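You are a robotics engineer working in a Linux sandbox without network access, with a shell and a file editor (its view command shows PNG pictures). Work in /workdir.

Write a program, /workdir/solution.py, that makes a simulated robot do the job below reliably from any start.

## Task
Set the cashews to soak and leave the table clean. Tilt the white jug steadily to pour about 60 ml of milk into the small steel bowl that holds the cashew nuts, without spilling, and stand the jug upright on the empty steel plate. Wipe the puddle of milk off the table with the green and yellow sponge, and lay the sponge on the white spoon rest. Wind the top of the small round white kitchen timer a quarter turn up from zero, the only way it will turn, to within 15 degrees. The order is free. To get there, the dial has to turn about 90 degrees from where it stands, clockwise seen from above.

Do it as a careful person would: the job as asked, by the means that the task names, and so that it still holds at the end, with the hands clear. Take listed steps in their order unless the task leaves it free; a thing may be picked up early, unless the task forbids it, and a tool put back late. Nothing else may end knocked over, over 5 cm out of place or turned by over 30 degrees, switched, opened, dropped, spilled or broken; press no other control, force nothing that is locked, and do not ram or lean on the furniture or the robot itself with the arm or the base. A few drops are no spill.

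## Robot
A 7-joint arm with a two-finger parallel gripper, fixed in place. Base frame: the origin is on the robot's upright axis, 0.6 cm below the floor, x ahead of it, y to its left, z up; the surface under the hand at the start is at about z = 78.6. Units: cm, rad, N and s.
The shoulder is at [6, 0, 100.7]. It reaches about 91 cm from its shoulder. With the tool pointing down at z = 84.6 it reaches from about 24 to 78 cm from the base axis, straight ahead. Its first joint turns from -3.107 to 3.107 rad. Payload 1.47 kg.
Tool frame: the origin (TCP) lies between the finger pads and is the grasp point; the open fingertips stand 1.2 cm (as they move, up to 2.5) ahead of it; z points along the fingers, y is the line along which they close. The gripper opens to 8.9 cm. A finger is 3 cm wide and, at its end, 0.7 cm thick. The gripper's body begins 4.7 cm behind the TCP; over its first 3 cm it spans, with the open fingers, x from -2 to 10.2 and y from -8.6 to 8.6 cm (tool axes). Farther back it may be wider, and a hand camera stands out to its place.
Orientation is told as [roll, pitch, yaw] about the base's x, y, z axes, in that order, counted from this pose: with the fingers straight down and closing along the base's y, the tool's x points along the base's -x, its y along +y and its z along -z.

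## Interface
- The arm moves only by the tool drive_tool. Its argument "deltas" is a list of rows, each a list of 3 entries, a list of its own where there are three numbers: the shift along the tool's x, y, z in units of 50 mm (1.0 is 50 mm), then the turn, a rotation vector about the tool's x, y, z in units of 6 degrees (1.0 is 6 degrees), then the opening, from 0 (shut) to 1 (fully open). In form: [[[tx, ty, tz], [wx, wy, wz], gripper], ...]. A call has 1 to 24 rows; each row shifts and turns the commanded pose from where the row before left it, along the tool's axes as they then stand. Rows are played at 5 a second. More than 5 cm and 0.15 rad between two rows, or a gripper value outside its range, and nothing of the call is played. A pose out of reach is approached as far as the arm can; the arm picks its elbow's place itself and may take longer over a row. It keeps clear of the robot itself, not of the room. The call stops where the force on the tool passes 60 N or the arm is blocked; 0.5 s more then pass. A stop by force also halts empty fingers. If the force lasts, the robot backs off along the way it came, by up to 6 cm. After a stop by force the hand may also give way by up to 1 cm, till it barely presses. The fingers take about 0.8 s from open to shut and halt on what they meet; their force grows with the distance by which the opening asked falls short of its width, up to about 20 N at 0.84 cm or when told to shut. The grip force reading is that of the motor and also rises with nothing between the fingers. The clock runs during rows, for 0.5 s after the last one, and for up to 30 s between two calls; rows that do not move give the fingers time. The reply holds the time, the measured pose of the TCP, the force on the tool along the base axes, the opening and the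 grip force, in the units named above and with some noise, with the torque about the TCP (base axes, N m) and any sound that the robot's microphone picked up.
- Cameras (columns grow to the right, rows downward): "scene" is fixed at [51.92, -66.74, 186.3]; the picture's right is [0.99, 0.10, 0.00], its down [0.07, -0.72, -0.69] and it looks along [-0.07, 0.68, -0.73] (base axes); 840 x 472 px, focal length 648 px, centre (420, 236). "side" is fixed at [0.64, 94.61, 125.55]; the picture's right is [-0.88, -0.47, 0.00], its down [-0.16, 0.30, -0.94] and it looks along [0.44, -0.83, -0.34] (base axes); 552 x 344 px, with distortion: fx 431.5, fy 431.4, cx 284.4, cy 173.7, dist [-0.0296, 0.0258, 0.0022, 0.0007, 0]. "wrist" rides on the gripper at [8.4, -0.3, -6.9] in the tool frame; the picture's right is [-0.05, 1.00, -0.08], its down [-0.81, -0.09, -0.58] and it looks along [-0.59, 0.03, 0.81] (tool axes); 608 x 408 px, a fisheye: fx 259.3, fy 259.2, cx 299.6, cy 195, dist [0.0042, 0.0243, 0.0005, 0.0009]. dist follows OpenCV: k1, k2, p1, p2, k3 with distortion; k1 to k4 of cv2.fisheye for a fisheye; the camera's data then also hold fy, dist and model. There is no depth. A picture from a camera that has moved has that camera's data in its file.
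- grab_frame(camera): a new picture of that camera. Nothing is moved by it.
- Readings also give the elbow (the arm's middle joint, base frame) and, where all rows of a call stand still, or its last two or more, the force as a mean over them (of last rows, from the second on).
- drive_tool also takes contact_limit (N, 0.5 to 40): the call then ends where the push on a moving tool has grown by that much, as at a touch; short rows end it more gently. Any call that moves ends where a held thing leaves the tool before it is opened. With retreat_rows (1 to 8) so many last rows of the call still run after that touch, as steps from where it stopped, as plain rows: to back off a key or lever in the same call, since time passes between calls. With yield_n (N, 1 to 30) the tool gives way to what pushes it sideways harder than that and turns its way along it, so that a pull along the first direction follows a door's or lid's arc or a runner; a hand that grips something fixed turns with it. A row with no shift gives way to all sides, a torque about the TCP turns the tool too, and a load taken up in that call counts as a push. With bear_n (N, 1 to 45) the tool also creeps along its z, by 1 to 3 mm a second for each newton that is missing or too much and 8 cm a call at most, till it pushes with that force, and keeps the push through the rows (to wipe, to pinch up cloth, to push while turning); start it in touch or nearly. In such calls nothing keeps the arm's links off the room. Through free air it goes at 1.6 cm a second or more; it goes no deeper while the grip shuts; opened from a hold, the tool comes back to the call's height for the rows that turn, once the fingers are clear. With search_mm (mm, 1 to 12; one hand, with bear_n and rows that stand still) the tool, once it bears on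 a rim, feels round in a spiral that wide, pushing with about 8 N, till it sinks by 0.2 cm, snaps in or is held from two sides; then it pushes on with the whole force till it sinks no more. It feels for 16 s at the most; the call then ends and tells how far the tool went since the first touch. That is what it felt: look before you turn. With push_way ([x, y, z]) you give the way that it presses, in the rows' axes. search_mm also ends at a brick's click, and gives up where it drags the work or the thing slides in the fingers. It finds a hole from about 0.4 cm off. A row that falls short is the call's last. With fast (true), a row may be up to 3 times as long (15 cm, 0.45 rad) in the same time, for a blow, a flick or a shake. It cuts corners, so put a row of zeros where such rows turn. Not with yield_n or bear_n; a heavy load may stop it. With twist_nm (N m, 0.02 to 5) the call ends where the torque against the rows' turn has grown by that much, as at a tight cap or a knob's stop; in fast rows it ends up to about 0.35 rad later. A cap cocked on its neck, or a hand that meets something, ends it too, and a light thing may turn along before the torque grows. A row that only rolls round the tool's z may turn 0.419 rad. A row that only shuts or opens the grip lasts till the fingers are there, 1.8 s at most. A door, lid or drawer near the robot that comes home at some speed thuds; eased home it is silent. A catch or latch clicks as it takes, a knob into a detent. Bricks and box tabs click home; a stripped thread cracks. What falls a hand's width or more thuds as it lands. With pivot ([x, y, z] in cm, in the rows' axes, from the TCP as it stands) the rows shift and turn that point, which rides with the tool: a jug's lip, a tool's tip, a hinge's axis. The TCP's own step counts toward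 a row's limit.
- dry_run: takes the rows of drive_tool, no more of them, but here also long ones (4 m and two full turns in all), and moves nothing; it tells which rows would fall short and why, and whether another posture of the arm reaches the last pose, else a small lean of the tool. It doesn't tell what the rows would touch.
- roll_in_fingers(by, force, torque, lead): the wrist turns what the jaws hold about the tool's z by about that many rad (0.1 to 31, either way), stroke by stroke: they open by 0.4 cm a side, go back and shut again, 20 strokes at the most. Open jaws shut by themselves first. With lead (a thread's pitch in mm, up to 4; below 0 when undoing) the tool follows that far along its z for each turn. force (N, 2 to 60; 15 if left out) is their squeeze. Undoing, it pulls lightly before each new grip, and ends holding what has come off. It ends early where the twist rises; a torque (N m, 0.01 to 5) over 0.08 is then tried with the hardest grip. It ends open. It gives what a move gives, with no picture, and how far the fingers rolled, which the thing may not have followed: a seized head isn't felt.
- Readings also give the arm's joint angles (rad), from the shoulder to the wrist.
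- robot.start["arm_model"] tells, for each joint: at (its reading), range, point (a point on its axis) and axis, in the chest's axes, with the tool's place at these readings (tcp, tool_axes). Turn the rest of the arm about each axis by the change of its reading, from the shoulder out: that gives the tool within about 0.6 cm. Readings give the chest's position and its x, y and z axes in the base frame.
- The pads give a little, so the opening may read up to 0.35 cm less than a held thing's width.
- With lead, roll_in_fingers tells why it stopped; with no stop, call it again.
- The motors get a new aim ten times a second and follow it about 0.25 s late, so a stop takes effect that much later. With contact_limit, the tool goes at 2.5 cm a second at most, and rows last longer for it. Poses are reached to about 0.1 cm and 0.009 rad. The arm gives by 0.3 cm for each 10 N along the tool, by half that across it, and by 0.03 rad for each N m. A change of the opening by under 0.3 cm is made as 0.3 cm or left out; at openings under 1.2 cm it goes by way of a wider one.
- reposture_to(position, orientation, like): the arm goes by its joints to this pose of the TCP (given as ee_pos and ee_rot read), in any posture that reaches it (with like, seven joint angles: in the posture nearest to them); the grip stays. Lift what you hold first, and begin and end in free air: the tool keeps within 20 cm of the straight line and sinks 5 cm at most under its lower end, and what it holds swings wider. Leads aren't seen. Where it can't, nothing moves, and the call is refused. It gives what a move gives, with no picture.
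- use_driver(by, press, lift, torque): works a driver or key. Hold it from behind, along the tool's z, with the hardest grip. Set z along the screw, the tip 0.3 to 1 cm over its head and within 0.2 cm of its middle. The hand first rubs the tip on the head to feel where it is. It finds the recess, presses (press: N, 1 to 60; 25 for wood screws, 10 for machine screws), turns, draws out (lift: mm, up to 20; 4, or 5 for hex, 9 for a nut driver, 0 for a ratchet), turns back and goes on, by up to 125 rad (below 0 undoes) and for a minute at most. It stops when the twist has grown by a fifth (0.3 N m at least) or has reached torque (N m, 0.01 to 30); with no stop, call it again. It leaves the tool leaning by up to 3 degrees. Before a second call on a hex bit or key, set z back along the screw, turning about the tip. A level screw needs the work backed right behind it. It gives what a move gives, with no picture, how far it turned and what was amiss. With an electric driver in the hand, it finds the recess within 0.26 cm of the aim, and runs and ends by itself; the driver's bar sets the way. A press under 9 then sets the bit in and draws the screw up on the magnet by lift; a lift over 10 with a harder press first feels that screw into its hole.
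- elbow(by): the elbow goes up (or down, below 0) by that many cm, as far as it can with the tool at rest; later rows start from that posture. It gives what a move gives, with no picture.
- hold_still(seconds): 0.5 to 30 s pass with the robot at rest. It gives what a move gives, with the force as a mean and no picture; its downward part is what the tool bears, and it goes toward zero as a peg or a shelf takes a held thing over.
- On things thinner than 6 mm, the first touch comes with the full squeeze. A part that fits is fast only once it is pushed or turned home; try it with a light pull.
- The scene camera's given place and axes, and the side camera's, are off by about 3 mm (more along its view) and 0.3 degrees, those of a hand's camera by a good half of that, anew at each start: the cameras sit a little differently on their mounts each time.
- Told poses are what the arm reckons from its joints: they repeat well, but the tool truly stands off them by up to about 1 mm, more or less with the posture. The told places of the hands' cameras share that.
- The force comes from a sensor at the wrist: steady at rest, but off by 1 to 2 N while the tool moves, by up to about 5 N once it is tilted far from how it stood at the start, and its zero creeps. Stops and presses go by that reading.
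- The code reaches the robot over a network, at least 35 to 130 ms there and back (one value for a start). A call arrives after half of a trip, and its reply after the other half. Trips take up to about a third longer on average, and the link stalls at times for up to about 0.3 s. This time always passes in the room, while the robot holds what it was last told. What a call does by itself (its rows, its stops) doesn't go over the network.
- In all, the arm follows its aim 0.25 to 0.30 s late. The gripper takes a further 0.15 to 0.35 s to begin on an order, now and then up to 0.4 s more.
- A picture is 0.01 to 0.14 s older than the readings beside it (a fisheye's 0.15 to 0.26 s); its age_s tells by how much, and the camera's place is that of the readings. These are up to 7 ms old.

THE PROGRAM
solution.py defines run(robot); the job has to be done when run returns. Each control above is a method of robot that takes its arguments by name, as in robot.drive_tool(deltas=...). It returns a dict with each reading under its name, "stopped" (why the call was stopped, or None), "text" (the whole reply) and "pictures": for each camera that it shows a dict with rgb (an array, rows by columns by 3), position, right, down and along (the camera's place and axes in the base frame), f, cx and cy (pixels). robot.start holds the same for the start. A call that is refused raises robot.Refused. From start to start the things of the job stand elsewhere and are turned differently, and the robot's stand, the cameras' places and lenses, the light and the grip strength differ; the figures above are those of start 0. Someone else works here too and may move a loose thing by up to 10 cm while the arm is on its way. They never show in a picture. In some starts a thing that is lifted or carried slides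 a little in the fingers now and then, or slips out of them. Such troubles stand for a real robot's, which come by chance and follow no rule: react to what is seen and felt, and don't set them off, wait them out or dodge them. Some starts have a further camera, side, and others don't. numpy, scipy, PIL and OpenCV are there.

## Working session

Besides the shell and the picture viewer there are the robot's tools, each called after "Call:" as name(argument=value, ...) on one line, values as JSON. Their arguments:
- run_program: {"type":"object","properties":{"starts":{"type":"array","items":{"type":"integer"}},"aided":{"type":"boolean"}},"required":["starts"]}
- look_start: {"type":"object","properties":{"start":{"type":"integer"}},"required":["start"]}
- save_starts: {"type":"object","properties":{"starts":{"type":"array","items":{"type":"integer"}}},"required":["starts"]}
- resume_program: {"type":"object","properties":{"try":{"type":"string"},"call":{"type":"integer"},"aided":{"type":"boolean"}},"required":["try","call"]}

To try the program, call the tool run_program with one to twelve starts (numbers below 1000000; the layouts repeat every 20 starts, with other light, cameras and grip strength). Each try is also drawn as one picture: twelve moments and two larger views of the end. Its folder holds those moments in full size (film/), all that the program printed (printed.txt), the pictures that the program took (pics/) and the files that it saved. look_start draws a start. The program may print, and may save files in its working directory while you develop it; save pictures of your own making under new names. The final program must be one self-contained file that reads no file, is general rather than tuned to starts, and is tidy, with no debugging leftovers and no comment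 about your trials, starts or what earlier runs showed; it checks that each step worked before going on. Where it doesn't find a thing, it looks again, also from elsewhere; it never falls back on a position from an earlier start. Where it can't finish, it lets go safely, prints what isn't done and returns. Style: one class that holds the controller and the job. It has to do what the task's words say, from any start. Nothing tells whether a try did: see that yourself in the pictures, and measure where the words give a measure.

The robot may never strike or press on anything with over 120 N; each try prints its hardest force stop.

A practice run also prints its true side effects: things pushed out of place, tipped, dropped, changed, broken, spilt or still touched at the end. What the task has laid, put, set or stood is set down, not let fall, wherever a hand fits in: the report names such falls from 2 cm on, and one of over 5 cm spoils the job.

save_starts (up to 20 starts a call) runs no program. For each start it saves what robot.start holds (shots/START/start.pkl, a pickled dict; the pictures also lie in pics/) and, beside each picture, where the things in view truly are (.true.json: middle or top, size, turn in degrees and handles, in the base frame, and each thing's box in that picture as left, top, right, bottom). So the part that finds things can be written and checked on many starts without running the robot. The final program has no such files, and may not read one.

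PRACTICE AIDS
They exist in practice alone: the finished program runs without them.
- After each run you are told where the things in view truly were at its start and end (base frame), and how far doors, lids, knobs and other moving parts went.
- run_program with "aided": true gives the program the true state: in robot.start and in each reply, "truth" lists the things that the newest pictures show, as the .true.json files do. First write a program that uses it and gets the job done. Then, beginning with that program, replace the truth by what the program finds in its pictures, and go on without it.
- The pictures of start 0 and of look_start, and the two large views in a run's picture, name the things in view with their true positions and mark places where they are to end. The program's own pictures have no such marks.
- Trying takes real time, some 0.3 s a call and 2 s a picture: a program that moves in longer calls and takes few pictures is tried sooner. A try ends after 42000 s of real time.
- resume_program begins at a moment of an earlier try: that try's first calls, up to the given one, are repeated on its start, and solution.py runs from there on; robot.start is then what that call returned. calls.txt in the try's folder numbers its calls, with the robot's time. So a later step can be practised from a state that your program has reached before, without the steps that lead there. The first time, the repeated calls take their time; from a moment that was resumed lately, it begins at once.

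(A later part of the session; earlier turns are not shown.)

Call:
run_program(starts=[55,56,57,58,59,60,61,62,63,64,65,66], aided=true)

```text
start 55: the program ran to its end; ended at 261 s after 166 calls; force stops 0; side effects: none; picture: runs/016_start55/film.png
truly, at the start (base frame, cm): milk jug middle [50.5, -1.2, 83.4], turned 13.0 degrees; cashew bowl middle [56.0, 11.5, 80.5], turned -153.0 degrees; steel serving plate middle [74.1, 21.1, 79.6], turned -38.0 degrees; sponge middle [30.7, 25.8, 80.0]; spoon rest middle [62.7, 36.0, 79.8], turned -139.0 degrees; dial middle [19.4, 54.7, 83.2], turned to 0.0 degrees (shut 0.0, open 355.0); kitchen timer middle [19.4, 54.7, 80.1], turned 29.0 degrees; power key middle [27.8, 62.1, 84.3], slid to -0.0 (shut 0.0, open 0.1); menu key middle [26.2, 64.1, 84.3], slid to -0.0 (shut 0.0, open 0.1); up key middle [24.6, 65.9, 84.3], slid to -0.0 (shut 0.0, open 0.1); plantain slice middle [46.3, 48.2, 79.3]; plantain slice middle [48.3, 43.0, 79.8]; plantain slice middle [47.4, 50.2, 80.5]; plantain slice middle [48.3, 46.1, 80.2]; down key middle [17.3, 74.7, 84.3], slid to -0.0 (shut 0.0, open 0.1); plantain slice middle [47.7, 53.2, 79.6]
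truly, at the end (base frame, cm): milk jug middle [73.2, 21.0, 83.8], turned 18.0 degrees; cashew bowl middle [56.0, 11.5, 80.5], turned -153.0 degrees; steel serving plate middle [74.1, 21.1, 79.6], turned -38.0 degrees; sponge middle [60.8, 34.8, 81.5]; spoon rest middle [62.7, 36.0, 79.8], turned -140.0 degrees; dial middle [19.6, 55.3, 83.2], turned to 89.6 degrees (shut 0.0, open 355.0); power key middle [27.8, 62.1, 84.3], slid to -0.0 (shut 0.0, open 0.1); menu key middle [26.2, 64.1, 84.3], slid to -0.0 (shut 0.0, open 0.1); up key middle [24.6, 65.9, 84.3], slid to -0.0 (shut 0.0, open 0.1); kitchen timer middle [19.6, 55.3, 80.1], turned 27.0 degrees; down key middle [17.3, 74.7, 84.3], slid to -0.0 (shut 0.0, open 0.1); timer key middle [15.9, 76.5, 84.3], slid to -0.0 (shut 0.0, open 0.1); lock key middle [14.3, 78.4, 84.3], slid to -0.0 (shut 0.0, open 0.1); induction cooker middle [32.7, 80.6, 81.4], turned -50.0 degrees; plantain slice middle [47.4, 50.2, 80.5]; plantain slice middle [46.3, 48.2, 79.3]
truly, parts that move: dial turns from 0 (shut) to 355 (open) degrees: 0 at the start, 0 to 91.2 on the way, 89.6 at the end; power key slides from 0 (shut) to 1 (open) mm: -0 at the start, -0 to -0 on the way, -0 at the end; menu key slides from 0 (shut) to 1 (open) mm: -0 at the start, -0 to -0 on the way, -0 at the end; up key slides from 0 (shut) to 1 (open) mm: -0 at the start, -0 to -0 on the way, -0 at the end; down key slides from 0 (shut) to 1 (open) mm: -0 at the start, -0 to -0 on the way, -0 at the end; timer key slides from 0 (shut) to 1 (open) mm: -0 at the start, -0 to -0 on the way, -0 at the end; lock key slides from 0 (shut) to 1 (open) mm: -0 at the start, -0 to -0 on the way, -0 at the end
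poured 60 ml
wound the timer by 91 degrees
all done

start 56: the program ran to its end; ended at 268 s after 179 calls; force stops 0; side effects: none; picture: runs/016_start56/film.png
truly, at the start (base frame, cm): milk jug middle [53.2, -2.6, 83.8], turned -94.0 degrees; cashew bowl middle [51.1, 17.8, 80.8], turned 145.0 degrees; steel serving plate middle [67.7, 28.2, 80.0], turned -51.0 degrees; sponge middle [23.2, 41.2, 80.4]; spoon rest middle [57.1, 41.1, 80.2], turned -136.0 degrees; dial middle [5.3, 45.3, 83.5], turned to 0.0 degrees (shut 0.0, open 355.0); cashew middle [49.3, 19.0, 79.6], turned 163.0 degrees; cashew middle [52.3, 19.5, 79.6], turned 77.0 degrees; cashew middle [50.7, 18.1, 79.6], turned 172.0 degrees; cashew middle [52.0, 17.6, 79.7], turned -11.0 degrees; cashew middle [50.0, 16.2, 79.6], turned -103.0 degrees; cashew middle [52.9, 16.7, 79.6], turned -14.0 degrees; plantain slice middle [41.6, 47.9, 80.1]; plantain slice middle [45.0, 49.9, 79.7]; plantain slice middle [48.6, 50.4, 80.0]; plantain slice middle [41.3, 51.0, 80.5]
truly, at the end (base frame, cm): milk jug middle [68.9, 28.8, 84.2], turned 24.0 degrees; cashew bowl middle [51.1, 17.8, 80.8], turned 145.0 degrees; steel serving plate middle [67.7, 28.2, 80.0], turned -51.0 degrees; sponge middle [55.6, 40.1, 81.9]; spoon rest middle [57.1, 41.1, 80.2], turned -136.0 degrees; dial middle [5.0, 45.9, 83.5], turned to 87.0 degrees (shut 0.0, open 355.0); kitchen timer middle [5.0, 45.9, 80.5], turned 21.0 degrees; power key middle [18.8, 64.1, 84.7], slid to -0.0 (shut 0.0, open 0.1); menu key middle [16.9, 65.8, 84.7], slid to -0.0 (shut 0.0, open 0.1); up key middle [15.1, 67.5, 84.7], slid to -0.0 (shut 0.0, open 0.1); plantain slice middle [39.0, 52.8, 79.7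]; plantain slice middle [39.8, 54.9, 80.8]; plantain slice middle [41.3, 51.0, 80.5]; plantain slice middle [41.6, 47.9, 80.1]; plantain slice middle [39.7, 57.9, 79.9]
truly, parts that move: dial turns from 0 (shut) to 355 (open) degrees: 0 at the start, 0 to 88.4 on the way, 87 at the end; power key slides from 0 (shut) to 1 (open) mm: -0 at the start, -0 to -0 on the way, -0 at the end; menu key slides from 0 (shut) to 1 (open) mm: -0 at the start, -0 to -0 on the way, -0 at the end; up key slides from 0 (shut) to 1 (open) mm: -0 at the start, -0 to -0 on the way, -0 at the end; down key slides from 0 (shut) to 1 (open) mm: -0 at the start, -0 to -0 on the way, -0 at the end; timer key slides from 0 (shut) to 1 (open) mm: -0 at the start, -0 to -0 on the way, -0 at the end; lock key slides from 0 (shut) to 1 (open) mm: -0 at the start, -0 to -0 on the way, -0 at the end
poured 57 ml
wound the timer by 89 degrees
all done

start 57: the program ran to its end; ended at 273 s after 150 calls; force stops 0; side effects: none; picture: runs/016_start57/film.png
truly, at the start (base frame, cm): milk jug middle [61.9, -9.2, 83.6], turned 58.0 degrees; cashew bowl middle [51.9, -0.1, 80.6], turned -115.0 degrees; steel serving plate middle [75.5, 13.3, 79.8], turned -62.0 degrees; sponge middle [39.1, 25.0, 80.2]; spoon rest middle [64.8, 28.8, 80.0], turned -141.0 degrees; dial middle [12.1, 34.2, 83.3], turned to 0.0 degrees (shut 0.0, open 355.0); power key middle [30.4, 55.5, 84.5], slid to -0.0 (shut 0.0, open 0.1); menu key middle [28.7, 57.5, 84.5], slid to -0.0 (shut 0.0, open 0.1); up key middle [27.2, 59.4, 84.5], slid to -0.0 (shut 0.0, open 0.1); plantain slice middle [49.7, 43.3, 80.6]; plantain slice middle [48.6, 41.3, 79.5]; plantain slice middle [50.6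, 39.1, 80.3]; plantain slice middle [50.1, 46.3, 79.7]; plantain slice middle [50.5, 36.1, 79.9]; yellow bowl middle [53.2, 41.5, 81.1], turned -51.0 degrees; plantain slice middle [53.3, 45.1, 80.1]
truly, at the end (base frame, cm): milk jug middle [74.8, 13.2, 84.0], turned 11.0 degrees; cashew bowl middle [51.9, -0.1, 80.6], turned -115.0 degrees; steel serving plate middle [75.5, 13.3, 79.8], turned -62.0 degrees; sponge middle [63.4, 28.2, 81.7]; spoon rest middle [64.8, 28.8, 80.0], turned -141.0 degrees; dial middle [12.1, 34.3, 83.3], turned to 91.0 degrees (shut 0.0, open 355.0); kitchen timer middle [12.1, 34.3, 80.3], turned -72.0 degrees; power key middle [30.4, 55.5, 84.5], slid to -0.0 (shut 0.0, open 0.1); menu key middle [28.7, 57.5, 84.5], slid to -0.0 (shut 0.0, open 0.1); up key middle [27.2, 59.4, 84.5], slid to -0.0 (shut 0.0, open 0.1); down key middle [20.1, 68.3, 84.5], slid to -0.0 (shut 0.0, open 0.1); timer key middle [18.7, 70.1, 84.5], slid to -0.0 (shut 0.0, open 0.1); lock key middle [17.1, 72.1, 84.5], slid to -0.0 (shut 0.0, open 0.1); plantain slice middle [48.6, 41.3, 79.5]; plantain slice middle [49.7, 43.3, 80.6]; plantain slice middle [50.5, 36.1, 79.9]
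truly, parts that move: dial turns from 0 (shut) to 355 (open) degrees: 0 at the start, 0 to 92.4 on the way, 91 at the end; power key slides from 0 (shut) to 1 (open) mm: -0 at the start, -0 to -0 on the way, -0 at the end; menu key slides from 0 (shut) to 1 (open) mm: -0 at the start, -0 to -0 on the way, -0 at the end; up key slides from 0 (shut) to 1 (open) mm: -0 at the start, -0 to -0 on the way, -0 at the end; down key slides from 0 (shut) to 1 (open) mm: -0 at the start, -0 to -0 on the way, -0 at the end; timer key slides from 0 (shut) to 1 (open) mm: -0 at the start, -0 to -0 on the way, -0 at the end; lock key slides from 0 (shut) to 1 (open) mm: -0 at the start, -0 to -0 on the way, -0 at the end
poured 62 ml
wound the timer by 89 degrees
all done

start 58: the program ran to its end; ended at 313 s after 255 calls; force stops 0; side effects: none; picture: runs/016_start58/film.png
truly, at the start (base frame, cm): milk jug middle [45.5, -35.9, 82.1], turned 142.0 degrees; cashew bowl middle [33.4, -19.7, 79.2], turned -160.0 degrees; steel serving plate middle [63.3, -23.0, 78.3], turned -100.0 degrees; sponge middle [45.9, 7.1, 78.8]; spoon rest middle [66.3, -5.4, 78.6], turned -171.0 degrees; dial middle [29.2, 26.0, 81.9], turned to 0.0 degrees (shut 0.0, open 355.0); kitchen timer middle [29.2, 26.0, 78.9], turned 94.0 degrees; plantain slice middle [58.9, 9.7, 78.5]; plantain slice middle [60.7, 12.1, 78.9]; plantain slice middle [60.3, 15.0, 78.1]; plantain slice middle [62.4, 16.0, 79.2]; plantain slice middle [62.6, 8.8, 78.1]; power key middle [53.7, 37.2, 83.1], slid to -0.0 (shut 0.0, open 0.1); yellow bowl middle [64.2, 12.5, 79.7], turned -87.0 degrees; plantain slice middle [64.1, 12.3, 78.1]; plantain slice middle [64.4, 18.2, 78.3]
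truly, at the end (base frame, cm): milk jug middle [45.5, -35.9, 82.1], turned 142.0 degrees; cashew bowl middle [33.4, -19.7, 79.2], turned -160.0 degrees; steel serving plate middle [63.3, -23.0, 78.3], turned -100.0 degrees; sponge middle [45.9, 7.1, 78.8]; spoon rest middle [66.3, -5.4, 78.6], turned -171.0 degrees; dial middle [29.2, 26.0, 81.9], turned to 0.0 degrees (shut 0.0, open 355.0); kitchen timer middle [29.2, 26.0, 78.9], turned 94.0 degrees; power key middle [53.7, 37.2, 83.1], slid to -0.0 (shut 0.0, open 0.1); menu key middle [53.6, 39.8, 83.1], slid to -0.0 (shut 0.0, open 0.1); up key middle [53.5, 42.2, 83.1], slid to -0.0 (shut 0.0, open 0.1); plantain slice middle [60.3, 15.0, 78.1]; plantain slice middle [58.9, 9.7, 78.5]; plantain slice middle [62.4, 16.0, 79.2]; plantain slice middle [60.7, 12.1, 78.9]; plantain slice middle [64.4, 18.2, 78.3]; yellow bowl middle [64.2, 12.5, 79.7], turned -87.0 degrees
truly, parts that move: dial turns from 0 (shut) to 355 (open) degrees: 0 at the start, 0 to 0 on the way, 0 at the end; power key slides from 0 (shut) to 1 (open) mm: -0 at the start, -0 to -0 on the way, -0 at the end; down key slides from 0 (shut) to 1 (open) mm: -0 at the start, -0 to -0 on the way, -0 at the end; up key slides from 0 (shut) to 1 (open) mm: -0 at the start, -0 to -0 on the way, -0 at the end; timer key slides from 0 (shut) to 1 (open) mm: -0 at the start, -0 to -0 on the way, -0 at the end; menu key slides from 0 (shut) to 1 (open) mm: -0 at the start, -0 to -0 on the way, -0 at the end; lock key slides from 0 (shut) to 1 (open) mm: -0 at the start, -0 to -0 on the way, -0 at the end
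soak_cashews: the bowl is not to be seen
stand_jug: the jug is not to be seen
wipe_puddle: the sponge is not to be seen
lay_sponge: the spoon rest is not to be seen
wind_timer: the timer is no longer where it was
wind_timer: the timer is no longer where it was
wind_timer: the timer is no longer where it was
wind_timer: the timer is no longer where it was
wind_timer: the timer is no longer where it was
wind_timer: the timer is no longer where it was
wind_timer: the timer is no longer where it was
wind_timer: the timer is no longer where it was
not done: pouring the milk, standing the jug on the plate, wiping up the puddle, laying the sponge on the spoon rest, winding the timer

start 59: the program ran to its end; ended at 273 s after 156 calls; force stops 0; side effects: none; picture: runs/016_start59/film.png
truly, at the start (base frame, cm): milk jug middle [46.2, -4.1, 83.9], turned 138.0 degrees; cashew bowl middle [47.0, 15.0, 80.9], turned 34.0 degrees; steel serving plate middle [64.1, 26.9, 80.1], turned -44.0 degrees; sponge middle [26.3, 42.5, 80.5]; spoon rest middle [54.6, 41.0, 80.3], turned -152.0 degrees; dial middle [10.8, 37.5, 83.6], turned to 0.0 degrees (shut 0.0, open 355.0); kitchen timer middle [10.8, 37.5, 80.6], turned 9.0 degrees; plantain slice middle [37.7, 46.1, 80.2]; plantain slice middle [37.3, 49.1, 80.6]; plantain slice middle [35.0, 51.0, 79.8]; power key middle [15.0, 62.5, 84.8], slid to -0.0 (shut 0.0, open 0.1); plantain slice middle [35.9, 53.1, 80.9]; plantain slice middle [41.0, 48.1, 79.8]; yellow bowl middle [39.6, 51.9, 81.4], turned -43.0 degrees; menu key middle [13.1, 64.3, 84.8], slid to -0.0 (shut 0.0, open 0.1); plantain slice middle [39.7, 51.7, 79.9]
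truly, at the end (base frame, cm): milk jug middle [65.3, 27.4, 84.3], turned 26.0 degrees; cashew bowl middle [47.0, 15.0, 80.9], turned 34.0 degrees; steel serving plate middle [64.1, 26.9, 80.1], turned -44.0 degrees; sponge middle [52.7, 40.4, 82.0]; spoon rest middle [54.6, 41.0, 80.3], turned -152.0 degrees; dial middle [10.8, 37.9, 83.6], turned to 88.1 degrees (shut 0.0, open 355.0); kitchen timer middle [10.8, 37.9, 80.6], turned 6.0 degrees; power key middle [15.0, 62.5, 84.8], slid to -0.0 (shut 0.0, open 0.1); menu key middle [13.1, 64.3, 84.8], slid to -0.0 (shut 0.0, open 0.1); up key middle [11.4, 65.9, 84.8], slid to -0.0 (shut 0.0, open 0.1); plantain slice middle [35.0, 51.0, 79.8]; plantain slice middle [37.7, 46.1, 80.2]; plantain slice middle [37.3, 49.1, 80.6]; plantain slice middle [35.9, 53.1, 80.9]; plantain slice middle [35.8, 56.1, 80.0]; yellow bowl middle [39.6, 51.9, 81.4], turned -43.0 degrees
truly, parts that move: dial turns from 0 (shut) to 355 (open) degrees: 0 at the start, 0 to 90.2 on the way, 88.1 at the end; power key slides from 0 (shut) to 1 (open) mm: -0 at the start, -0 to -0 on the way, -0 at the end; menu key slides from 0 (shut) to 1 (open) mm: -0 at the start, -0 to -0 on the way, -0 at the end; up key slides from 0 (shut) to 1 (open) mm: -0 at the start, -0 to -0 on the way, -0 at the end
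poured 61 ml
wound the timer by 90 degrees
all done

start 60: the program ran to its end; ended at 344 s after 236 calls; force stops 0; side effects: none; picture: runs/016_start60/film.png
truly, at the start (base frame, cm): milk jug middle [61.3, 1.1, 83.6], turned -166.0 degrees; cashew bowl middle [50.1, 13.7, 80.6], turned -180.0 degrees; steel serving plate middle [70.8, 27.8, 79.8], turned -42.0 degrees; sponge middle [38.4, 38.8, 80.2]; spoon rest middle [59.7, 42.2, 80.0], turned -149.0 degrees; dial middle [25.7, 32.6, 83.4], turned to 0.0 degrees (shut 0.0, open 355.0); kitchen timer middle [25.7, 32.6, 80.3], turned 8.0 degrees; plantain slice middle [45.0, 48.1, 79.9]; cashew middle [50.0, 15.8, 79.4], turned 112.0 degrees; cashew middle [47.9, 13.6, 79.4], turned -162.0 degrees; plantain slice middle [44.7, 51.1, 80.3]; cashew middle [49.6, 13.7, 79.4], turned -153.0 degrees; cashew middle [50.9, 14.1, 79.5], turned 24.0 degrees; plantain slice middle [48.4, 49.9, 79.5]; cashew middle [52.2, 13.8, 79.4], turned 21.0 degrees; cashew middle [50.1, 11.7, 79.4], turned -68.0 degrees
truly, at the end (base frame, cm): milk jug middle [70.1, 27.6, 84.0], turned 24.0 degrees; cashew bowl middle [50.1, 13.7, 80.6], turned -180.0 degrees; steel serving plate middle [70.8, 27.8, 79.8], turned -42.0 degrees; sponge middle [57.9, 41.5, 81.7]; spoon rest middle [59.7, 42.2, 80.0], turned -149.0 degrees; dial middle [26.0, 32.9, 83.4], turned to 89.6 degrees (shut 0.0, open 355.0); kitchen timer middle [26.0, 32.9, 80.3], turned 7.0 degrees; plantain slice middle [45.0, 48.1, 79.9]; plantain slice middle [44.7, 51.1, 80.3]; plantain slice middle [42.5, 53.1, 79.5]; plantain slice middle [43.4, 55.1, 80.7]; plantain slice middle [48.4, 49.9, 79.5]; power key middle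 [22.9, 65.3, 84.5], slid to -0.0 (shut 0.0, open 0.1); yellow bowl middle [47.1, 53.7, 81.2], turned -45.0 degrees; plantain slice middle [47.2, 53.5, 79.6]; plantain slice middle [43.5, 58.2, 79.8]
truly, parts that move: dial turns from 0 (shut) to 355 (open) degrees: 0 at the start, 0 to 91.6 on the way, 89.6 at the end; power key slides from 0 (shut) to 1 (open) mm: -0 at the start, -0 to -0 on the way, -0 at the end; menu key slides from 0 (shut) to 1 (open) mm: -0 at the start, -0 to -0 on the way, -0 at the end; up key slides from 0 (shut) to 1 (open) mm: -0 at the start, -0 to -0 on the way, -0 at the end; down key slides from 0 (shut) to 1 (open) mm: -0 at the start, -0 to -0 on the way, -0 at the end
soak_cashews: a move was stopped in row 5: the held thing left the tool; the commanded pose is now the measured one
soak_cashews: the jug has slid in the fingers
soak_cashews: a move was stopped in row 5: the held thing left the tool; the commanded pose is now the measured one
soak_cashews: the jug has slid in the fingers
poured 53 ml
wound the timer by 90 degrees
all done

start 61: the program did not end by itself; ended at 17 s after 15 calls; force stops 0; side effects: none; picture: runs/016_start61/film.png
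truly, at the start (base frame, cm): milk jug middle [63.4, 5.2, 83.9], turned -74.0 degrees; cashew bowl middle [53.3, 13.0, 81.0], turned -38.0 degrees; steel serving plate middle [70.1, 27.2, 80.1], turned -47.0 degrees; sponge middle [22.4, 28.9, 80.6]; spoon rest middle [54.0, 37.2, 80.3], turned -146.0 degrees; dial middle [36.2, 38.6, 83.7], turned to 0.0 degrees (shut 0.0, open 355.0); cashew middle [51.6, 14.3, 79.7], turned 163.0 degrees; cashew middle [52.5, 13.3, 79.9], turned 166.0 degrees; cashew middle [52.1, 11.4, 79.7], turned -106.0 degrees; cashew middle [53.7, 12.8, 79.7], turned -11.0 degrees; cashew middle [54.5, 14.6, 79.7], turned 74.0 degrees; cashew middle [55.1, 11.8, 79.7], turned -20.0 degrees; kitchen timer middle [36.2, 38.6, 80.7], turned -105.0 degrees; plantain slice middle [45.1, 46.9, 80.3]
truly, at the end (base frame, cm): milk jug middle [63.4, 5.2, 83.9], turned -74.0 degrees; cashew bowl middle [53.3, 13.0, 81.0], turned -38.0 degrees; steel serving plate middle [70.1, 27.2, 80.1], turned -47.0 degrees; sponge middle [22.4, 28.9, 80.6]; spoon rest middle [54.0, 37.2, 80.3], turned -146.0 degrees; dial middle [36.2, 38.6, 83.7], turned to 0.0 degrees (shut 0.0, open 355.0)
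truly, parts that move: dial turns from 0 (shut) to 355 (open) degrees: 0 at the start, 0 to 0 on the way, 0 at the end; power key slides from 0 (shut) to 1 (open) mm: -0 at the start, -0 to -0 on the way, -0 at the end; menu key slides from 0 (shut) to 1 (open) mm: -0 at the start, -0 to -0 on the way, -0 at the end; up key slides from 0 (shut) to 1 (open) mm: -0 at the start, -0 to -0 on the way, -0 at the end; down key slides from 0 (shut) to 1 (open) mm: -0 at the start, -0 to -0 on the way, -0 at the end

start 62: the program ran to its end; ended at 241 s after 161 calls; force stops 0; side effects: none; picture: runs/016_start62/film.png
truly, at the start (base frame, cm): milk jug middle [51.5, -9.7, 83.5], turned -89.0 degrees; cashew bowl middle [53.9, 12.6, 80.5], turned 88.0 degrees; steel serving plate middle [66.9, 23.1, 79.7], turned -53.0 degrees; sponge middle [16.3, 33.0, 80.1]; spoon rest middle [57.8, 38.3, 79.9], turned -141.0 degrees; dial middle [23.9, 43.8, 83.3], turned to 0.0 degrees (shut 0.0, open 355.0); cashew middle [51.8, 12.7, 79.3], turned -160.0 degrees; cashew middle [53.8, 10.5, 79.3], turned -72.0 degrees; cashew middle [54.1, 11.8, 79.4], turned -69.0 degrees; cashew middle [53.8, 13.1, 79.3], turned 114.0 degrees; cashew middle [53.8, 14.8, 79.3], turned 105.0 degrees; cashew middle [55.9, 12.6, 79.3], turned 19.0 degrees
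truly, at the end (base frame, cm): milk jug middle [67.9, 23.6, 83.9], turned 21.0 degrees; cashew bowl middle [53.9, 12.6, 80.5], turned 88.0 degrees; steel serving plate middle [66.9, 23.1, 79.7], turned -53.0 degrees; sponge middle [56.9, 36.7, 81.7]; spoon rest middle [58.1, 37.9, 79.9], turned -141.0 degrees; dial middle [24.1, 44.2, 83.3], turned to 90.8 degrees (shut 0.0, open 355.0); kitchen timer middle [24.1, 44.2, 80.2], turned 19.0 degrees; power key middle [22.2, 64.1, 84.4], slid to -0.0 (shut 0.0, open 0.1); menu key middle [20.5, 66.0, 84.4], slid to -0.0 (shut 0.0, open 0.1); plantain slice middle [41.0, 50.6, 79.4]; plantain slice middle [43.1, 48.5, 80.2]; plantain slice middle [42.0, 52.6, 80.6]; plantain slice middle [43.1, 45.5, 79.8]; up key middle [19.0, 67.8, 84.4], slid to -0.0 (shut 0.0, open 0.1); plantain slice middle [42.3, 55.6, 79.7]; yellow bowl middle [45.6, 51.0, 81.1], turned -49.0 degrees
truly, parts that move: dial turns from 0 (shut) to 355 (open) degrees: 0 at the start, 0 to 91.9 on the way, 90.8 at the end; power key slides from 0 (shut) to 1 (open) mm: -0 at the start, -0 to -0 on the way, -0 at the end; menu key slides from 0 (shut) to 1 (open) mm: -0 at the start, -0 to -0 on the way, -0 at the end; up key slides from 0 (shut) to 1 (open) mm: -0 at the start, -0 to -0 on the way, -0 at the end; down key slides from 0 (shut) to 1 (open) mm: -0 at the start, -0 to -0 on the way, -0 at the end
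poured 62 ml
wound the timer by 90 degrees
all done

start 63: the program did not end by itself; ended at 17 s after 15 calls; force stops 0; side effects: none; picture: runs/016_start63/film.png
truly, at the start (base frame, cm): milk jug middle [55.6, -0.6, 83.9], turned -47.0 degrees; cashew bowl middle [41.1, 10.6, 80.9], turned 36.0 degrees; steel serving plate middle [63.1, 27.0, 80.1], turned -28.0 degrees; sponge middle [19.8, 24.7, 80.5]; spoon rest middle [51.8, 40.9, 80.3], turned -133.0 degrees; dial middle [4.7, 54.5, 83.7], turned to 0.0 degrees (shut 0.0, open 355.0); plantain slice middle [36.6, 47.0, 80.2]; plantain slice middle [36.3, 50.0, 80.6]; plantain slice middle [34.0, 51.9, 79.8]; plantain slice middle [34.8, 54.0, 81.0]; plantain slice middle [40.0, 49.0, 79.8]; yellow bowl middle [38.5, 52.8, 81.5], turned -43.0 degrees; power key middle [13.9, 63.4, 84.8], slid to -0.0 (shut 0.0, open 0.1); plantain slice middle [38.6, 52.6, 79.9]; plantain slice middle [34.8, 57.1, 80.1]; plantain slice middle [38.1, 56.3, 80.4]
truly, at the end (base frame, cm): milk jug middle [55.6, -0.6, 83.9], turned -47.0 degrees; cashew bowl middle [41.1, 10.6, 80.9], turned 36.0 degrees; steel serving plate middle [63.1, 27.0, 80.1], turned -28.0 degrees; sponge middle [19.8, 24.7, 80.5]; spoon rest middle [51.8, 40.9, 80.3], turned -133.0 degrees; dial middle [4.7, 54.5, 83.7], turned to 0.0 degrees (shut 0.0, open 355.0)
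truly, parts that move: dial turns from 0 (shut) to 355 (open) degrees: 0 at the start, 0 to 0 on the way, 0 at the end; power key slides from 0 (shut) to 1 (open) mm: -0 at the start, -0 to -0 on the way, -0 at the end; menu key slides from 0 (shut) to 1 (open) mm: -0 at the start, -0 to -0 on the way, -0 at the end; up key slides from 0 (shut) to 1 (open) mm: -0 at the start, -0 to -0 on the way, -0 at the end

start 64: the program ran to its end; ended at 275 s after 156 calls; force stops 0; side effects: none; picture: runs/016_start64/film.png
truly, at the start (base frame, cm): milk jug middle [61.3, -4.7, 83.1], turned 142.0 degrees; cashew bowl middle [52.6, 5.7, 80.1], turned -56.0 degrees; steel serving plate middle [73.4, 16.4, 79.3], turned -63.0 degrees; sponge middle [25.7, 19.6, 79.7]; spoon rest middle [62.4, 30.0, 79.5], turned -136.0 degrees; dial middle [17.7, 51.9, 82.9], turned to 0.0 degrees (shut 0.0, open 355.0); cashew middle [51.3, 7.5, 78.9], turned 144.0 degrees; cashew middle [51.8, 6.2, 79.0], turned 147.0 degrees; cashew middle [50.9, 4.6, 78.9], turned -125.0 degrees; cashew middle [52.9, 5.4, 78.9], turned -29.0 degrees; cashew middle [54.2, 6.9, 78.9], turned 56.0 degrees; cashew middle [53.9, 4.0, 78.9], turned -39.0 degrees
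truly, at the end (base frame, cm): milk jug middle [74.1, 16.6, 83.5], turned 14.0 degrees; cashew bowl middle [52.6, 5.7, 80.1], turned -56.0 degrees; steel serving plate middle [73.4, 16.4, 79.3], turned -63.0 degrees; sponge middle [60.9, 29.1, 81.2]; spoon rest middle [62.3, 30.0, 79.5], turned -136.0 degrees; dial middle [17.9, 52.2, 82.9], turned to 89.8 degrees (shut 0.0, open 355.0); menu key middle [25.6, 59.0, 84.0], slid to -0.0 (shut 0.0, open 0.1); power key middle [27.3, 57.1, 84.0], slid to -0.0 (shut 0.0, open 0.1); up key middle [24.1, 60.9, 84.0], slid to -0.0 (shut 0.0, open 0.1); kitchen timer middle [17.9, 52.2, 79.8], turned 8.0 degrees; down key middle [16.7, 69.6, 84.0], slid to -0.0 (shut 0.0, open 0.1); timer key middle [15.3, 71.4, 84.0], slid to -0.0 (shut 0.0, open 0.1); lock key middle [13.7, 73.3, 84.0], slid to -0.0 (shut 0.0, open 0.1); induction cooker middle [32.1, 75.6, 81.1], turned -50.0 degrees; red kadai pan middle [35.0, 78.4, 88.7], turned -50.0 degrees; plantain slice middle [46.9, 45.3, 80.2]
truly, parts that move: dial turns from 0 (shut) to 355 (open) degrees: 0 at the start, 0 to 91.9 on the way, 89.8 at the end; power key slides from 0 (shut) to 1 (open) mm: -0 at the start, -0 to -0 on the way, -0 at the end; menu key slides from 0 (shut) to 1 (open) mm: -0 at the start, -0 to -0 on the way, -0 at the end; up key slides from 0 (shut) to 1 (open) mm: -0 at the start, -0 to -0 on the way, -0 at the end; down key slides from 0 (shut) to 1 (open) mm: -0 at the start, -0 to -0 on the way, -0 at the end; timer key slides from 0 (shut) to 1 (open) mm: -0 at the start, -0 to -0 on the way, -0 at the end; lock key slides from 0 (shut) to 1 (open) mm: -0 at the start, -0 to -0 on the way, -0 at the end
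poured 61 ml
wound the timer by 92 degrees
all done

start 65: the program ran to its end; ended at 247 s after 158 calls; force stops 0; side effects: none; picture: runs/016_start65/film.png
truly, at the start (base frame, cm): milk jug middle [57.0, -3.9, 82.8], turned 151.0 degrees; cashew bowl middle [45.0, 7.7, 79.9], turned -62.0 degrees; steel serving plate middle [64.8, 24.1, 79.0], turned -40.0 degrees; sponge middle [14.1, 32.3, 79.5]; spoon rest middle [54.5, 39.4, 79.3], turned -134.0 degrees; dial middle [1.3, 43.7, 82.6], turned to 0.0 degrees (shut 0.0, open 355.0); power key middle [15.7, 59.9, 83.8], slid to -0.0 (shut 0.0, open 0.1); menu key middle [13.7, 61.6, 83.8], slid to -0.0 (shut 0.0, open 0.1); kitchen timer middle [1.3, 43.7, 79.6], turned 124.0 degrees; up key middle [12.0, 63.2, 83.8], slid to -0.0 (shut 0.0, open 0.1); down key middle [3.5, 70.9, 83.8], slid to -0.0 (shut 0.0, open 0.1); plantain slice middle [36.7, 50.8, 79.9]; timer key middle [1.8, 72.4, 83.8], slid to -0.0 (shut 0.0, open 0.1); plantain slice middle [35.9, 48.7, 78.8]; plantain slice middle [38.2, 46.9, 79.6]; plantain slice middle [38.6, 43.9, 79.2]
truly, at the end (base frame, cm): milk jug middle [66.0, 24.6, 83.2], turned 22.0 degrees; cashew bowl middle [45.0, 7.7, 79.9], turned -62.0 degrees; steel serving plate middle [64.8, 24.1, 79.0], turned -40.0 degrees; sponge middle [53.7, 37.6, 81.0]; spoon rest middle [54.8, 39.2, 79.3], turned -134.0 degrees; dial middle [1.1, 44.3, 82.6], turned to 86.7 degrees (shut 0.0, open 355.0); kitchen timer middle [1.1, 44.3, 79.6], turned 118.0 degrees; power key middle [15.7, 59.9, 83.8], slid to -0.0 (shut 0.0, open 0.1); menu key middle [13.7, 61.6, 83.8], slid to -0.0 (shut 0.0, open 0.1); up key middle [12.0, 63.2, 83.8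], slid to -0.0 (shut 0.0, open 0.1); down key middle [3.5, 70.9, 83.8], slid to -0.0 (shut 0.0, open 0.1); timer key middle [1.8, 72.4, 83.8], slid to -0.0 (shut 0.0, open 0.1); lock key middle [0.0, 74.1, 83.8], slid to -0.0 (shut 0.0, open 0.1); plantain slice middle [35.9, 48.7, 78.8]; plantain slice middle [36.7, 50.8, 79.9]; plantain slice middle [38.2, 46.9, 79.6]
truly, parts that move: dial turns from 0 (shut) to 355 (open) degrees: 0 at the start, 0 to 88.3 on the way, 86.7 at the end; power key slides from 0 (shut) to 1 (open) mm: -0 at the start, -0 to -0 on the way, -0 at the end; menu key slides from 0 (shut) to 1 (open) mm: -0 at the start, -0 to -0 on the way, -0 at the end; up key slides from 0 (shut) to 1 (open) mm: -0 at the start, -0 to -0 on the way, -0 at the end; down key slides from 0 (shut) to 1 (open) mm: -0 at the start, -0 to -0 on the way, -0 at the end; timer key slides from 0 (shut) to 1 (open) mm: -0 at the start, -0 to -0 on the way, -0 at the end; lock key slides from 0 (shut) to 1 (open) mm: -0 at the start, -0 to -0 on the way, -0 at the end
poured 61 ml
wound the timer by 87 degrees
all done

start 66: the program ran to its end; ended at 323 s after 255 calls; force stops 0; side effects: none; picture: runs/016_start66/film.png
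truly, at the start (base frame, cm): milk jug middle [63.1, 11.0, 82.1], turned 2.0 degrees; cashew bowl middle [43.9, 7.3, 79.1], turned 50.0 degrees; steel serving plate middle [70.0, 28.8, 78.3], turned -34.0 degrees; sponge middle [28.6, 47.3, 78.7]; spoon rest middle [58.8, 43.1, 78.5], turned -137.0 degrees; dial middle [17.4, 52.1, 81.9], turned to 0.0 degrees (shut 0.0, open 355.0); cashew middle [42.4, 8.5, 77.9], turned 162.0 degrees; cashew middle [43.7, 6.4, 78.0], turned -106.0 degrees; cashew middle [42.6, 5.6, 77.9], turned -110.0 degrees; cashew middle [44.2, 7.7, 77.9], turned 77.0 degrees; cashew middle [45.3, 9.0, 77.9], turned 68.0 degrees; cashew middle [45.5, 6.0, 77.9], turned -19.0 degrees
truly, at the end (base frame, cm): milk jug middle [63.1, 11.0, 82.1], turned 2.0 degrees; cashew bowl middle [43.9, 7.3, 79.1], turned 50.0 degrees; steel serving plate middle [70.0, 28.8, 78.3], turned -34.0 degrees; sponge middle [28.6, 47.3, 78.7]; spoon rest middle [58.8, 43.1, 78.5], turned -137.0 degrees; dial middle [17.4, 52.1, 81.9], turned to 0.0 degrees (shut 0.0, open 355.0); kitchen timer middle [17.4, 52.1, 78.8], turned -85.0 degrees; power key middle [21.3, 66.6, 83.0], slid to -0.0 (shut 0.0, open 0.1); menu key middle [19.4, 68.5, 83.0], slid to -0.0 (shut 0.0, open 0.1); up key middle [17.7, 70.1, 83.0], slid to -0.0 (shut 0.0, open 0.1); down key middle [9.6, 78.2, 83.0], slid to -0.0 (shut 0.0, open 0.1); plantain slice middle [41.9, 56.6, 79.2]; plantain slice middle [41.0, 54.6, 78.0]; timer key middle [8.0, 79.8, 83.0], slid to -0.0 (shut 0.0, open 0.1); plantain slice middle [43.2, 52.6, 78.8]; plantain slice middle [41.9, 59.7, 78.3]
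truly, parts that move: dial turns from 0 (shut) to 355 (open) degrees: 0 at the start, 0 to 0 on the way, 0 at the end; power key slides from 0 (shut) to 1 (open) mm: -0 at the start, -0 to -0 on the way, -0 at the end; menu key slides from 0 (shut) to 1 (open) mm: -0 at the start, -0 to -0 on the way, -0 at the end; up key slides from 0 (shut) to 1 (open) mm: -0 at the start, -0 to -0 on the way, -0 at the end; down key slides from 0 (shut) to 1 (open) mm: -0 at the start, -0 to -0 on the way, -0 at the end; timer key slides from 0 (shut) to 1 (open) mm: -0 at the start, -0 to -0 on the way, -0 at the end; lock key slides from 0 (shut) to 1 (open) mm: -0 at the start, -0 to -0 on the way, -0 at the end
soak_cashews: the bowl is not to be seen
stand_jug: the plate is not to be seen
wipe_puddle: the sponge is not to be seen
lay_sponge: the spoon rest is not to be seen
wind_timer: the timer is no longer where it was
wind_timer: the timer is no longer where it was
wind_timer: the timer is no longer where it was
wind_timer: the timer is no longer where it was
wind_timer: the timer is no longer where it was
wind_timer: the timer is no longer where it was
wind_timer: the timer is no longer where it was
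wind_timer: the timer is no longer where it was
not done: pouring the milk, standing the jug on the plate, wiping up the puddle, laying the sponge on the spoon rest, winding the timer
```

```bash
cd /workdir; for s in 58 66 61 63; do echo == $s; ls runs/016_start$s runs/016_start$s/pics | head -30 | tr '\n' ' '; echo; head -8 runs/016_start$s/log.txt | cut -c1-250; cat runs/016_start$s/printed.txt | head -5 | cut -c1-300; tail -3 runs/016_start$s/calls.txt | cut -c1-200; done; free -m
```

```text
== 58
runs/016_start58: calls.txt film film.png log.txt pics printed.txt shots.pkl solution.py  runs/016_start58/pics: 000_scene.json 000_scene.png 000_side.json 000_side.png 000_wrist.json 000_wrist.png 003_wrist.json 003_wrist.png 007_wrist.json 007_wrist.png 010_wrist.json 010_wrist.png 014_wrist.json 014_wrist.png 017_wrist.json 017_wrist.png 021_wrist.json 021_wrist.png 024_wrist.json 
16.9 #4 seek_puddle -> 
16.9 #4 first_look ->  ['bowl', 'jug', 'sponge', 'spoon rest', 'yellow bowl'] False 78.2
88.5 soak_cashews !!RAISED LookupError('the bowl is not to be seen')
91.5 #16 recover -> 
131.7 stand_jug !!RAISED LookupError('the jug is not to be seen')
136.6 #28 recover -> 
139.2 #29 find_puddle -> 
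180.2 wipe_puddle !!RAISED LookupError('the sponge is not to be seen')
soak_cashews: the bowl is not to be seen
stand_jug: the jug is not to be seen
wipe_puddle: the sponge is not to be seen
lay_sponge: the spoon rest is not to be seen
wind_timer: the timer is no longer where it was
253 310.3 s drive_tool
254 311.4 s drive_tool
255 312.5 s reposture_to
== 66
runs/016_start66: calls.txt film film.png log.txt pics printed.txt shots.pkl solution.py  runs/016_start66/pics: 000_scene.json 000_scene.png 000_side.json 000_side.png 000_wrist.json 000_wrist.png 003_wrist.json 003_wrist.png 007_wrist.json 007_wrist.png 010_wrist.json 010_wrist.png 014_wrist.json 014_wrist.png 017_wrist.json 017_wrist.png 021_wrist.json 021_wrist.png 024_wrist.json 
16.4 #4 seek_puddle -> 
16.4 #4 first_look ->  ['bowl', 'jug', 'plate', 'sponge', 'spoon rest', 'yellow bowl'] False 78.2
61.9 soak_cashews !!RAISED LookupError('the bowl is not to be seen')
65.2 #16 recover -> 
110.1 stand_jug !!RAISED LookupError('the plate is not to be seen')
114.5 #28 recover -> 
118.5 #29 find_puddle -> 
167.1 wipe_puddle !!RAISED LookupError('the sponge is not to be seen')
soak_cashews: the bowl is not to be seen
stand_jug: the plate is not to be seen
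wipe_puddle: the sponge is not to be seen
lay_sponge: the spoon rest is not to be seen
wind_timer: the timer is no longer where it was
253 320.7 s drive_tool
254 321.9 s drive_tool
255 323.1 s reposture_to
== 61
runs/016_start61: calls.txt film film.png pics printed.txt solution.py  runs/016_start61/pics: 000_scene.json 000_scene.png 000_side.json 000_side.png 000_wrist.json 000_wrist.png 003_wrist.json 003_wrist.png 007_wrist.json 007_wrist.png 010_wrist.json 010_wrist.png 014_wrist.json 014_wrist.png 017_wrist.json 017_wrist.png 
13 15.6 s reposture_to
14 16.7 s hold_still
15 16.8 s grab_frame
== 63
runs/016_start63: calls.txt film film.png pics printed.txt solution.py  runs/016_start63/pics: 000_scene.json 000_scene.png 000_side.json 000_side.png 000_wrist.json 000_wrist.png 003_wrist.json 003_wrist.png 007_wrist.json 007_wrist.png 010_wrist.json 010_wrist.png 014_wrist.json 014_wrist.png 017_wrist.json 017_wrist.png 
13 15.9 s reposture_to
14 17.0 s hold_still
15 17.1 s grab_frame
               total        used        free      shared  buff/cache   available
Mem:            3987         285        3781          13          87        3701
Swap:              0           0           0head: cannot open 'runs/016_start61/log.txt' for reading: No such file or directory
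head: cannot open 'runs/016_start63/log.txt' for reading: No such file or directory
```

```bash
cd /workdir && cut -c1-200 runs/016_start60/log.txt | sed -n 1,75p; for s in 55 56 57 59 62 64 65; do echo == $s; grep -E '!!| off|limit' runs/016_start$s/log.txt | cut -c1-200; done
```

```text
17.2 #4 seek_puddle -> 
17.2 #4 first_look ->  [] False 78.24
33.0 #5 track jug -> 0.26 [62.96, 1.68, 78.24, 3.42] 0.52 w
40.5 #6 track jug -> 0.36 [63.2, 1.56, 78.24, 3.39] 0.46 w
44.0 #8 align_scene_camera ->  milk 211.34 table 78.68 [78.6, 81.0] [0.12, 0.26, 0.0]
  !!stopped stopped in row 5: the held thing left the tool; the commanded pose is now the measured one [63.01, 1.56, 87.9] [0.2, -0.6, 0.5] 5.88 23.2
71.0 lift jug !!RAISED RuntimeError('a move was stopped in row 5: the held thing left the tool; the commanded pose is now the measured one')
71.0 pour_milk !!RAISED RuntimeError('a move was stopped in row 5: the held thing left the tool; the commanded pose is now the measured one')
71.0 soak_cashews !!RAISED RuntimeError('a move was stopped in row 5: the held thing left the tool; the commanded pose is now the measured one')
72.0 #10 check_hold -> True [-2.24, 0.0, -9.22, -0.06, 0.0] op 5.88 22.8 true [-2.26, -0.13, -9.3] 0 lean 0.0
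72.0 #10 recover -> 
82.1 #10 carry ->  [59.77, 3.64, 12.23, 0.79, -0.0] q [-0.22, 0.3, 0.32, 1.85, -0.11, 1.02, -0.65]
83.2 #11 track bowl -> 0.31 [50.4, 13.6, 78.68, 0.0] 0.52 w
87.9 #11 carry ->  [58.0, 3.62, 12.16, -0.87, 0.0] q [-0.05, 0.23, 0.13, 1.93, -0.04, 0.98, 0.96]
89.0 #12 check_hold -> False [-2.24, 0.0, -9.22, -0.06, 0.0] op 5.88 23.0 true [-2.33, -0.14, -9.28] 0 lean 0.17
90.3 #13 check_hold -> False [-2.24, 0.0, -9.22, -0.06, 0.0] op 5.88 22.9 true [-2.33, -0.14, -9.28] 0 lean 0.17
94.5 #13 touch_down ->  9.21 [0.0, -0.2, -2.8] 5.88 22.8
97.7 bring_jug_to_bowl 1.03 !!RAISED RuntimeError('the jug has slid in the fingers')
97.7 pour_milk !!RAISED RuntimeError('the jug has slid in the fingers')
97.7 soak_cashews !!RAISED RuntimeError('the jug has slid in the fingers')
98.9 #13 recover -> 
102.9 #14 track jug -> 0.14 [58.05, 3.53, 78.68, -0.89] 0.59 w
107.1 #15 track jug -> 0.09 [58.09, 3.57, 78.68, -0.88] 0.7 w
  !!stopped stopped in row 5: the held thing left the tool; the commanded pose is now the measured one [58.11, 3.63, 87.78] [0.0, -0.3, 0.4] 6.15 27.9
120.1 lift jug !!RAISED RuntimeError('a move was stopped in row 5: the held thing left the tool; the commanded pose is now the measured one')
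120.1 pour_milk !!RAISED RuntimeError('a move was stopped in row 5: the held thing left the tool; the commanded pose is now the measured one')
120.1 soak_cashews !!RAISED RuntimeError('a move was stopped in row 5: the held thing left the tool; the commanded pose is now the measured one')
121.2 #18 check_hold -> True [-0.12, 0.0, -9.16, 0.02, 0.0] op 6.15 27.5 true [-0.11, -0.0, -9.18] 0 lean -0.0
121.2 #18 recover -> 
127.4 #18 carry ->  [56.49, 4.16, 12.12, 0.72, 0.0] q [-0.02, 0.18, 0.11, 1.99, -0.02, 0.96, -0.62]
128.5 #19 track bowl -> 0.04 [50.36, 13.6, 78.68, 0.0] 0.51 w
133.1 #19 carry ->  [56.72, 5.25, 12.1, -0.94, 0.0] q [0.12, 0.19, -0.02, 1.99, 0.01, 0.96, 1.03]
134.1 #20 check_hold -> False [-0.12, 0.0, -9.16, 0.02, 0.0] op 6.15 28.1 true [-0.06, -0.01, -9.21] 0 lean 0.11
135.4 #21 check_hold -> False [-0.12, 0.0, -9.16, 0.02, 0.0] op 6.15 27.9 true [-0.06, -0.01, -9.21] 0 lean 0.11
139.2 #21 touch_down ->  9.08 [0.1, -0.3, -2.4] 6.15 27.2
142.6 bring_jug_to_bowl 1.03 !!RAISED RuntimeError('the jug has slid in the fingers')
142.6 pour_milk !!RAISED RuntimeError('the jug has slid in the fingers')
142.6 soak_cashews !!RAISED RuntimeError('the jug has slid in the fingers')
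143.8 #21 recover -> 
147.8 #22 track jug -> 0.19 [56.81, 5.23, 78.68, -0.96] 0.59 w
152.4 #23 track jug -> 0.06 [56.81, 5.23, 78.68, -0.94] 0.73 w
166.2 #26 check_hold -> False [-0.0, -0.0, -6.14, -0.0, -0.0] op 7.21 28.1 true [-0.09, -0.03, -6.21] 0 lean 0.11
166.2 #26 lift jug ->  [-0.0, -0.0, -6.14, -0.0, -0.0] op 7.21 28.1 true [-0.09, -0.03, -6.21] 0 lean 0.11
171.1 #26 carry ->  [56.35, 4.04, 9.98, 0.73, -0.0] q [-0.04, 0.21, 0.13, 2.02, -0.03, 0.91, -0.63]
172.1 #27 track bowl -> 0.09 [50.44, 13.56, 78.68, 0.0] 0.45 w
176.7 #27 carry ->  [56.66, 5.27, 9.11, -0.92, 0.0] q [0.13, 0.23, -0.03, 2.02, 0.01, 0.9, 1.02]
177.8 #28 check_hold -> False [-0.0, -0.0, -6.14, -0.0, -0.0] op 7.21 27.7 true [-0.13, 0.01, -6.2] 0 lean -0.11
179.2 #29 track bowl -> 0.32 [50.28, 13.84, 78.68, 0.0] 0.66 S
179.2 #29 bring_jug_to_bowl 1.03 -> -0.93
184.1 #30 check_hold -> True [-0.16, 0.0, -6.7, 0.0, 0.0] op 7.04 27.6 true [-0.2, -0.04, -6.8] 28 lean 30.71
194.2 #30 pour_milk -> 
200.1 #30 carry ->  [68.79, 27.04, 12.07, 0.4, -0.0] q [0.3, 0.87, 0.21, 0.93, -0.16, 1.35, 0.07]
201.1 #31 track plate -> 0.29 [70.72, 27.8, 78.68, 0.0] 0.58 w
202.4 #32 check_hold -> False [-0.16, 0.0, -6.7, 0.0, 0.0] op 7.04 27.7 true [-0.17, -0.02, -6.87] 3 lean -0.23
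207.0 #32 touch_down ->  7.16 [0.3, -0.2, -2.2] 7.04 27.8
211.5 #33 track jug -> 0.15 [68.43, 26.8, 79.08, 0.42] 0.58 w
211.5 #33 stand_jug -> 
213.8 #34 track jug -> 0.0 [68.43, 26.8, 79.08, 0.42] 0.62 w
216.2 #35 soak_cashews -> 
216.2 #35 stand_jug -> 
221.4 #36 find_puddle -> 
224.6 #37 track sponge -> 0.09 [38.44, 38.92, 78.68, 0.03] 0.89 w
229.9 #38 track sponge -> 0.11 [38.52, 38.84, 78.68, 0.03] 0.82 w
242.9 #40 check_hold -> True [-0.08, 0.0, -3.41, -0.02, 0.0] op 4.56 7.2 true [-0.1, -0.09, -3.36] None lean 0.0
242.9 #40 lift sponge ->  [-0.08, 0.0, -3.41, -0.02, 0.0] op 4.56 7.2 true [-0.1, -0.09, -3.36] None lean 0.0
247.9 #41 carry ->  [41.18, 21.43, 6.49, -0.48, -0.0] q [0.68, -0.01, -0.14, 2.42, 0.0, 0.74, 1.03]
249.0 #42 check_hold -> False [-0.08, 0.0, -3.41, -0.02, 0.0] op 4.56 7.6 true [-0.08, -0.03, -3.34] None lean -0.11
252.9 #42 touch_down ->  3.22 [-0.2, -0.7, 2.3] 3.94 10.8
263.4 #42 rub_puddle -0.51 -> 
264.4 #43 check_hold -> False [-0.08, 0.0, -3.41, -0.02, 0.0] op 4.76 6.5 true [-0.12, -0.05, -3.33] None lean 0.4
267.8 #43 carry ->  [44.85, 31.88, 9.95, -0.46, -0.0] q [0.72, 0.2, -0.03, 2.03, 0.01, 0.91, 1.14]
268.9 #44 wipe_puddle -> 
271.6 #44 carry ->  [47.59, 29.42, 9.99, -0.62, -0.0] q [0.68, 0.22, -0.07, 2.01, 0.03, 0.91, 1.22]
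272.7 #45 track spoon rest -> 0.23 [55.28, 39.52, 78.68, 3.67] 0.78 w
276.7 #45 carry ->  [58.44, 41.28, 9.18, 0.55, 0.0] q [0.59, 0.78, 0.12, 1.16, -0.09, 1.2, 0.16]
== 55
  off [-0.57, -0.15, -0.12, -0.0, -0.0] [0.28, 1.16, 0.1, 0.38, -0.08, 1.61, 0.01] {} [-0.6, -0.2, -0.2]
  off [-0.58, -0.21, -0.19, -0.0, -0.0] [0.28, 1.16, 0.1, 0.38, -0.08, 1.61, 0.01] {} [-0.6, -0.2, -0.2]
  limit [0.31, 1.4, 0.06, -0.05, -0.06, 1.79, -0.0]
  limit [0.31, 1.39, 0.06, -0.04, -0.06, 1.8, -0.0]
  off [4.33, 1.36, -5.22, -0.0, -0.0] [0.31, 1.38, 0.06, -0.06, -0.06, 1.83, -0.01] {} [-0.4, -0.3, 0.3]
  limit [0.31, 1.38, 0.06, -0.06, -0.06, 1.83, -0.01]
== 56
== 57
== 59
== 62
== 64
== 65
```

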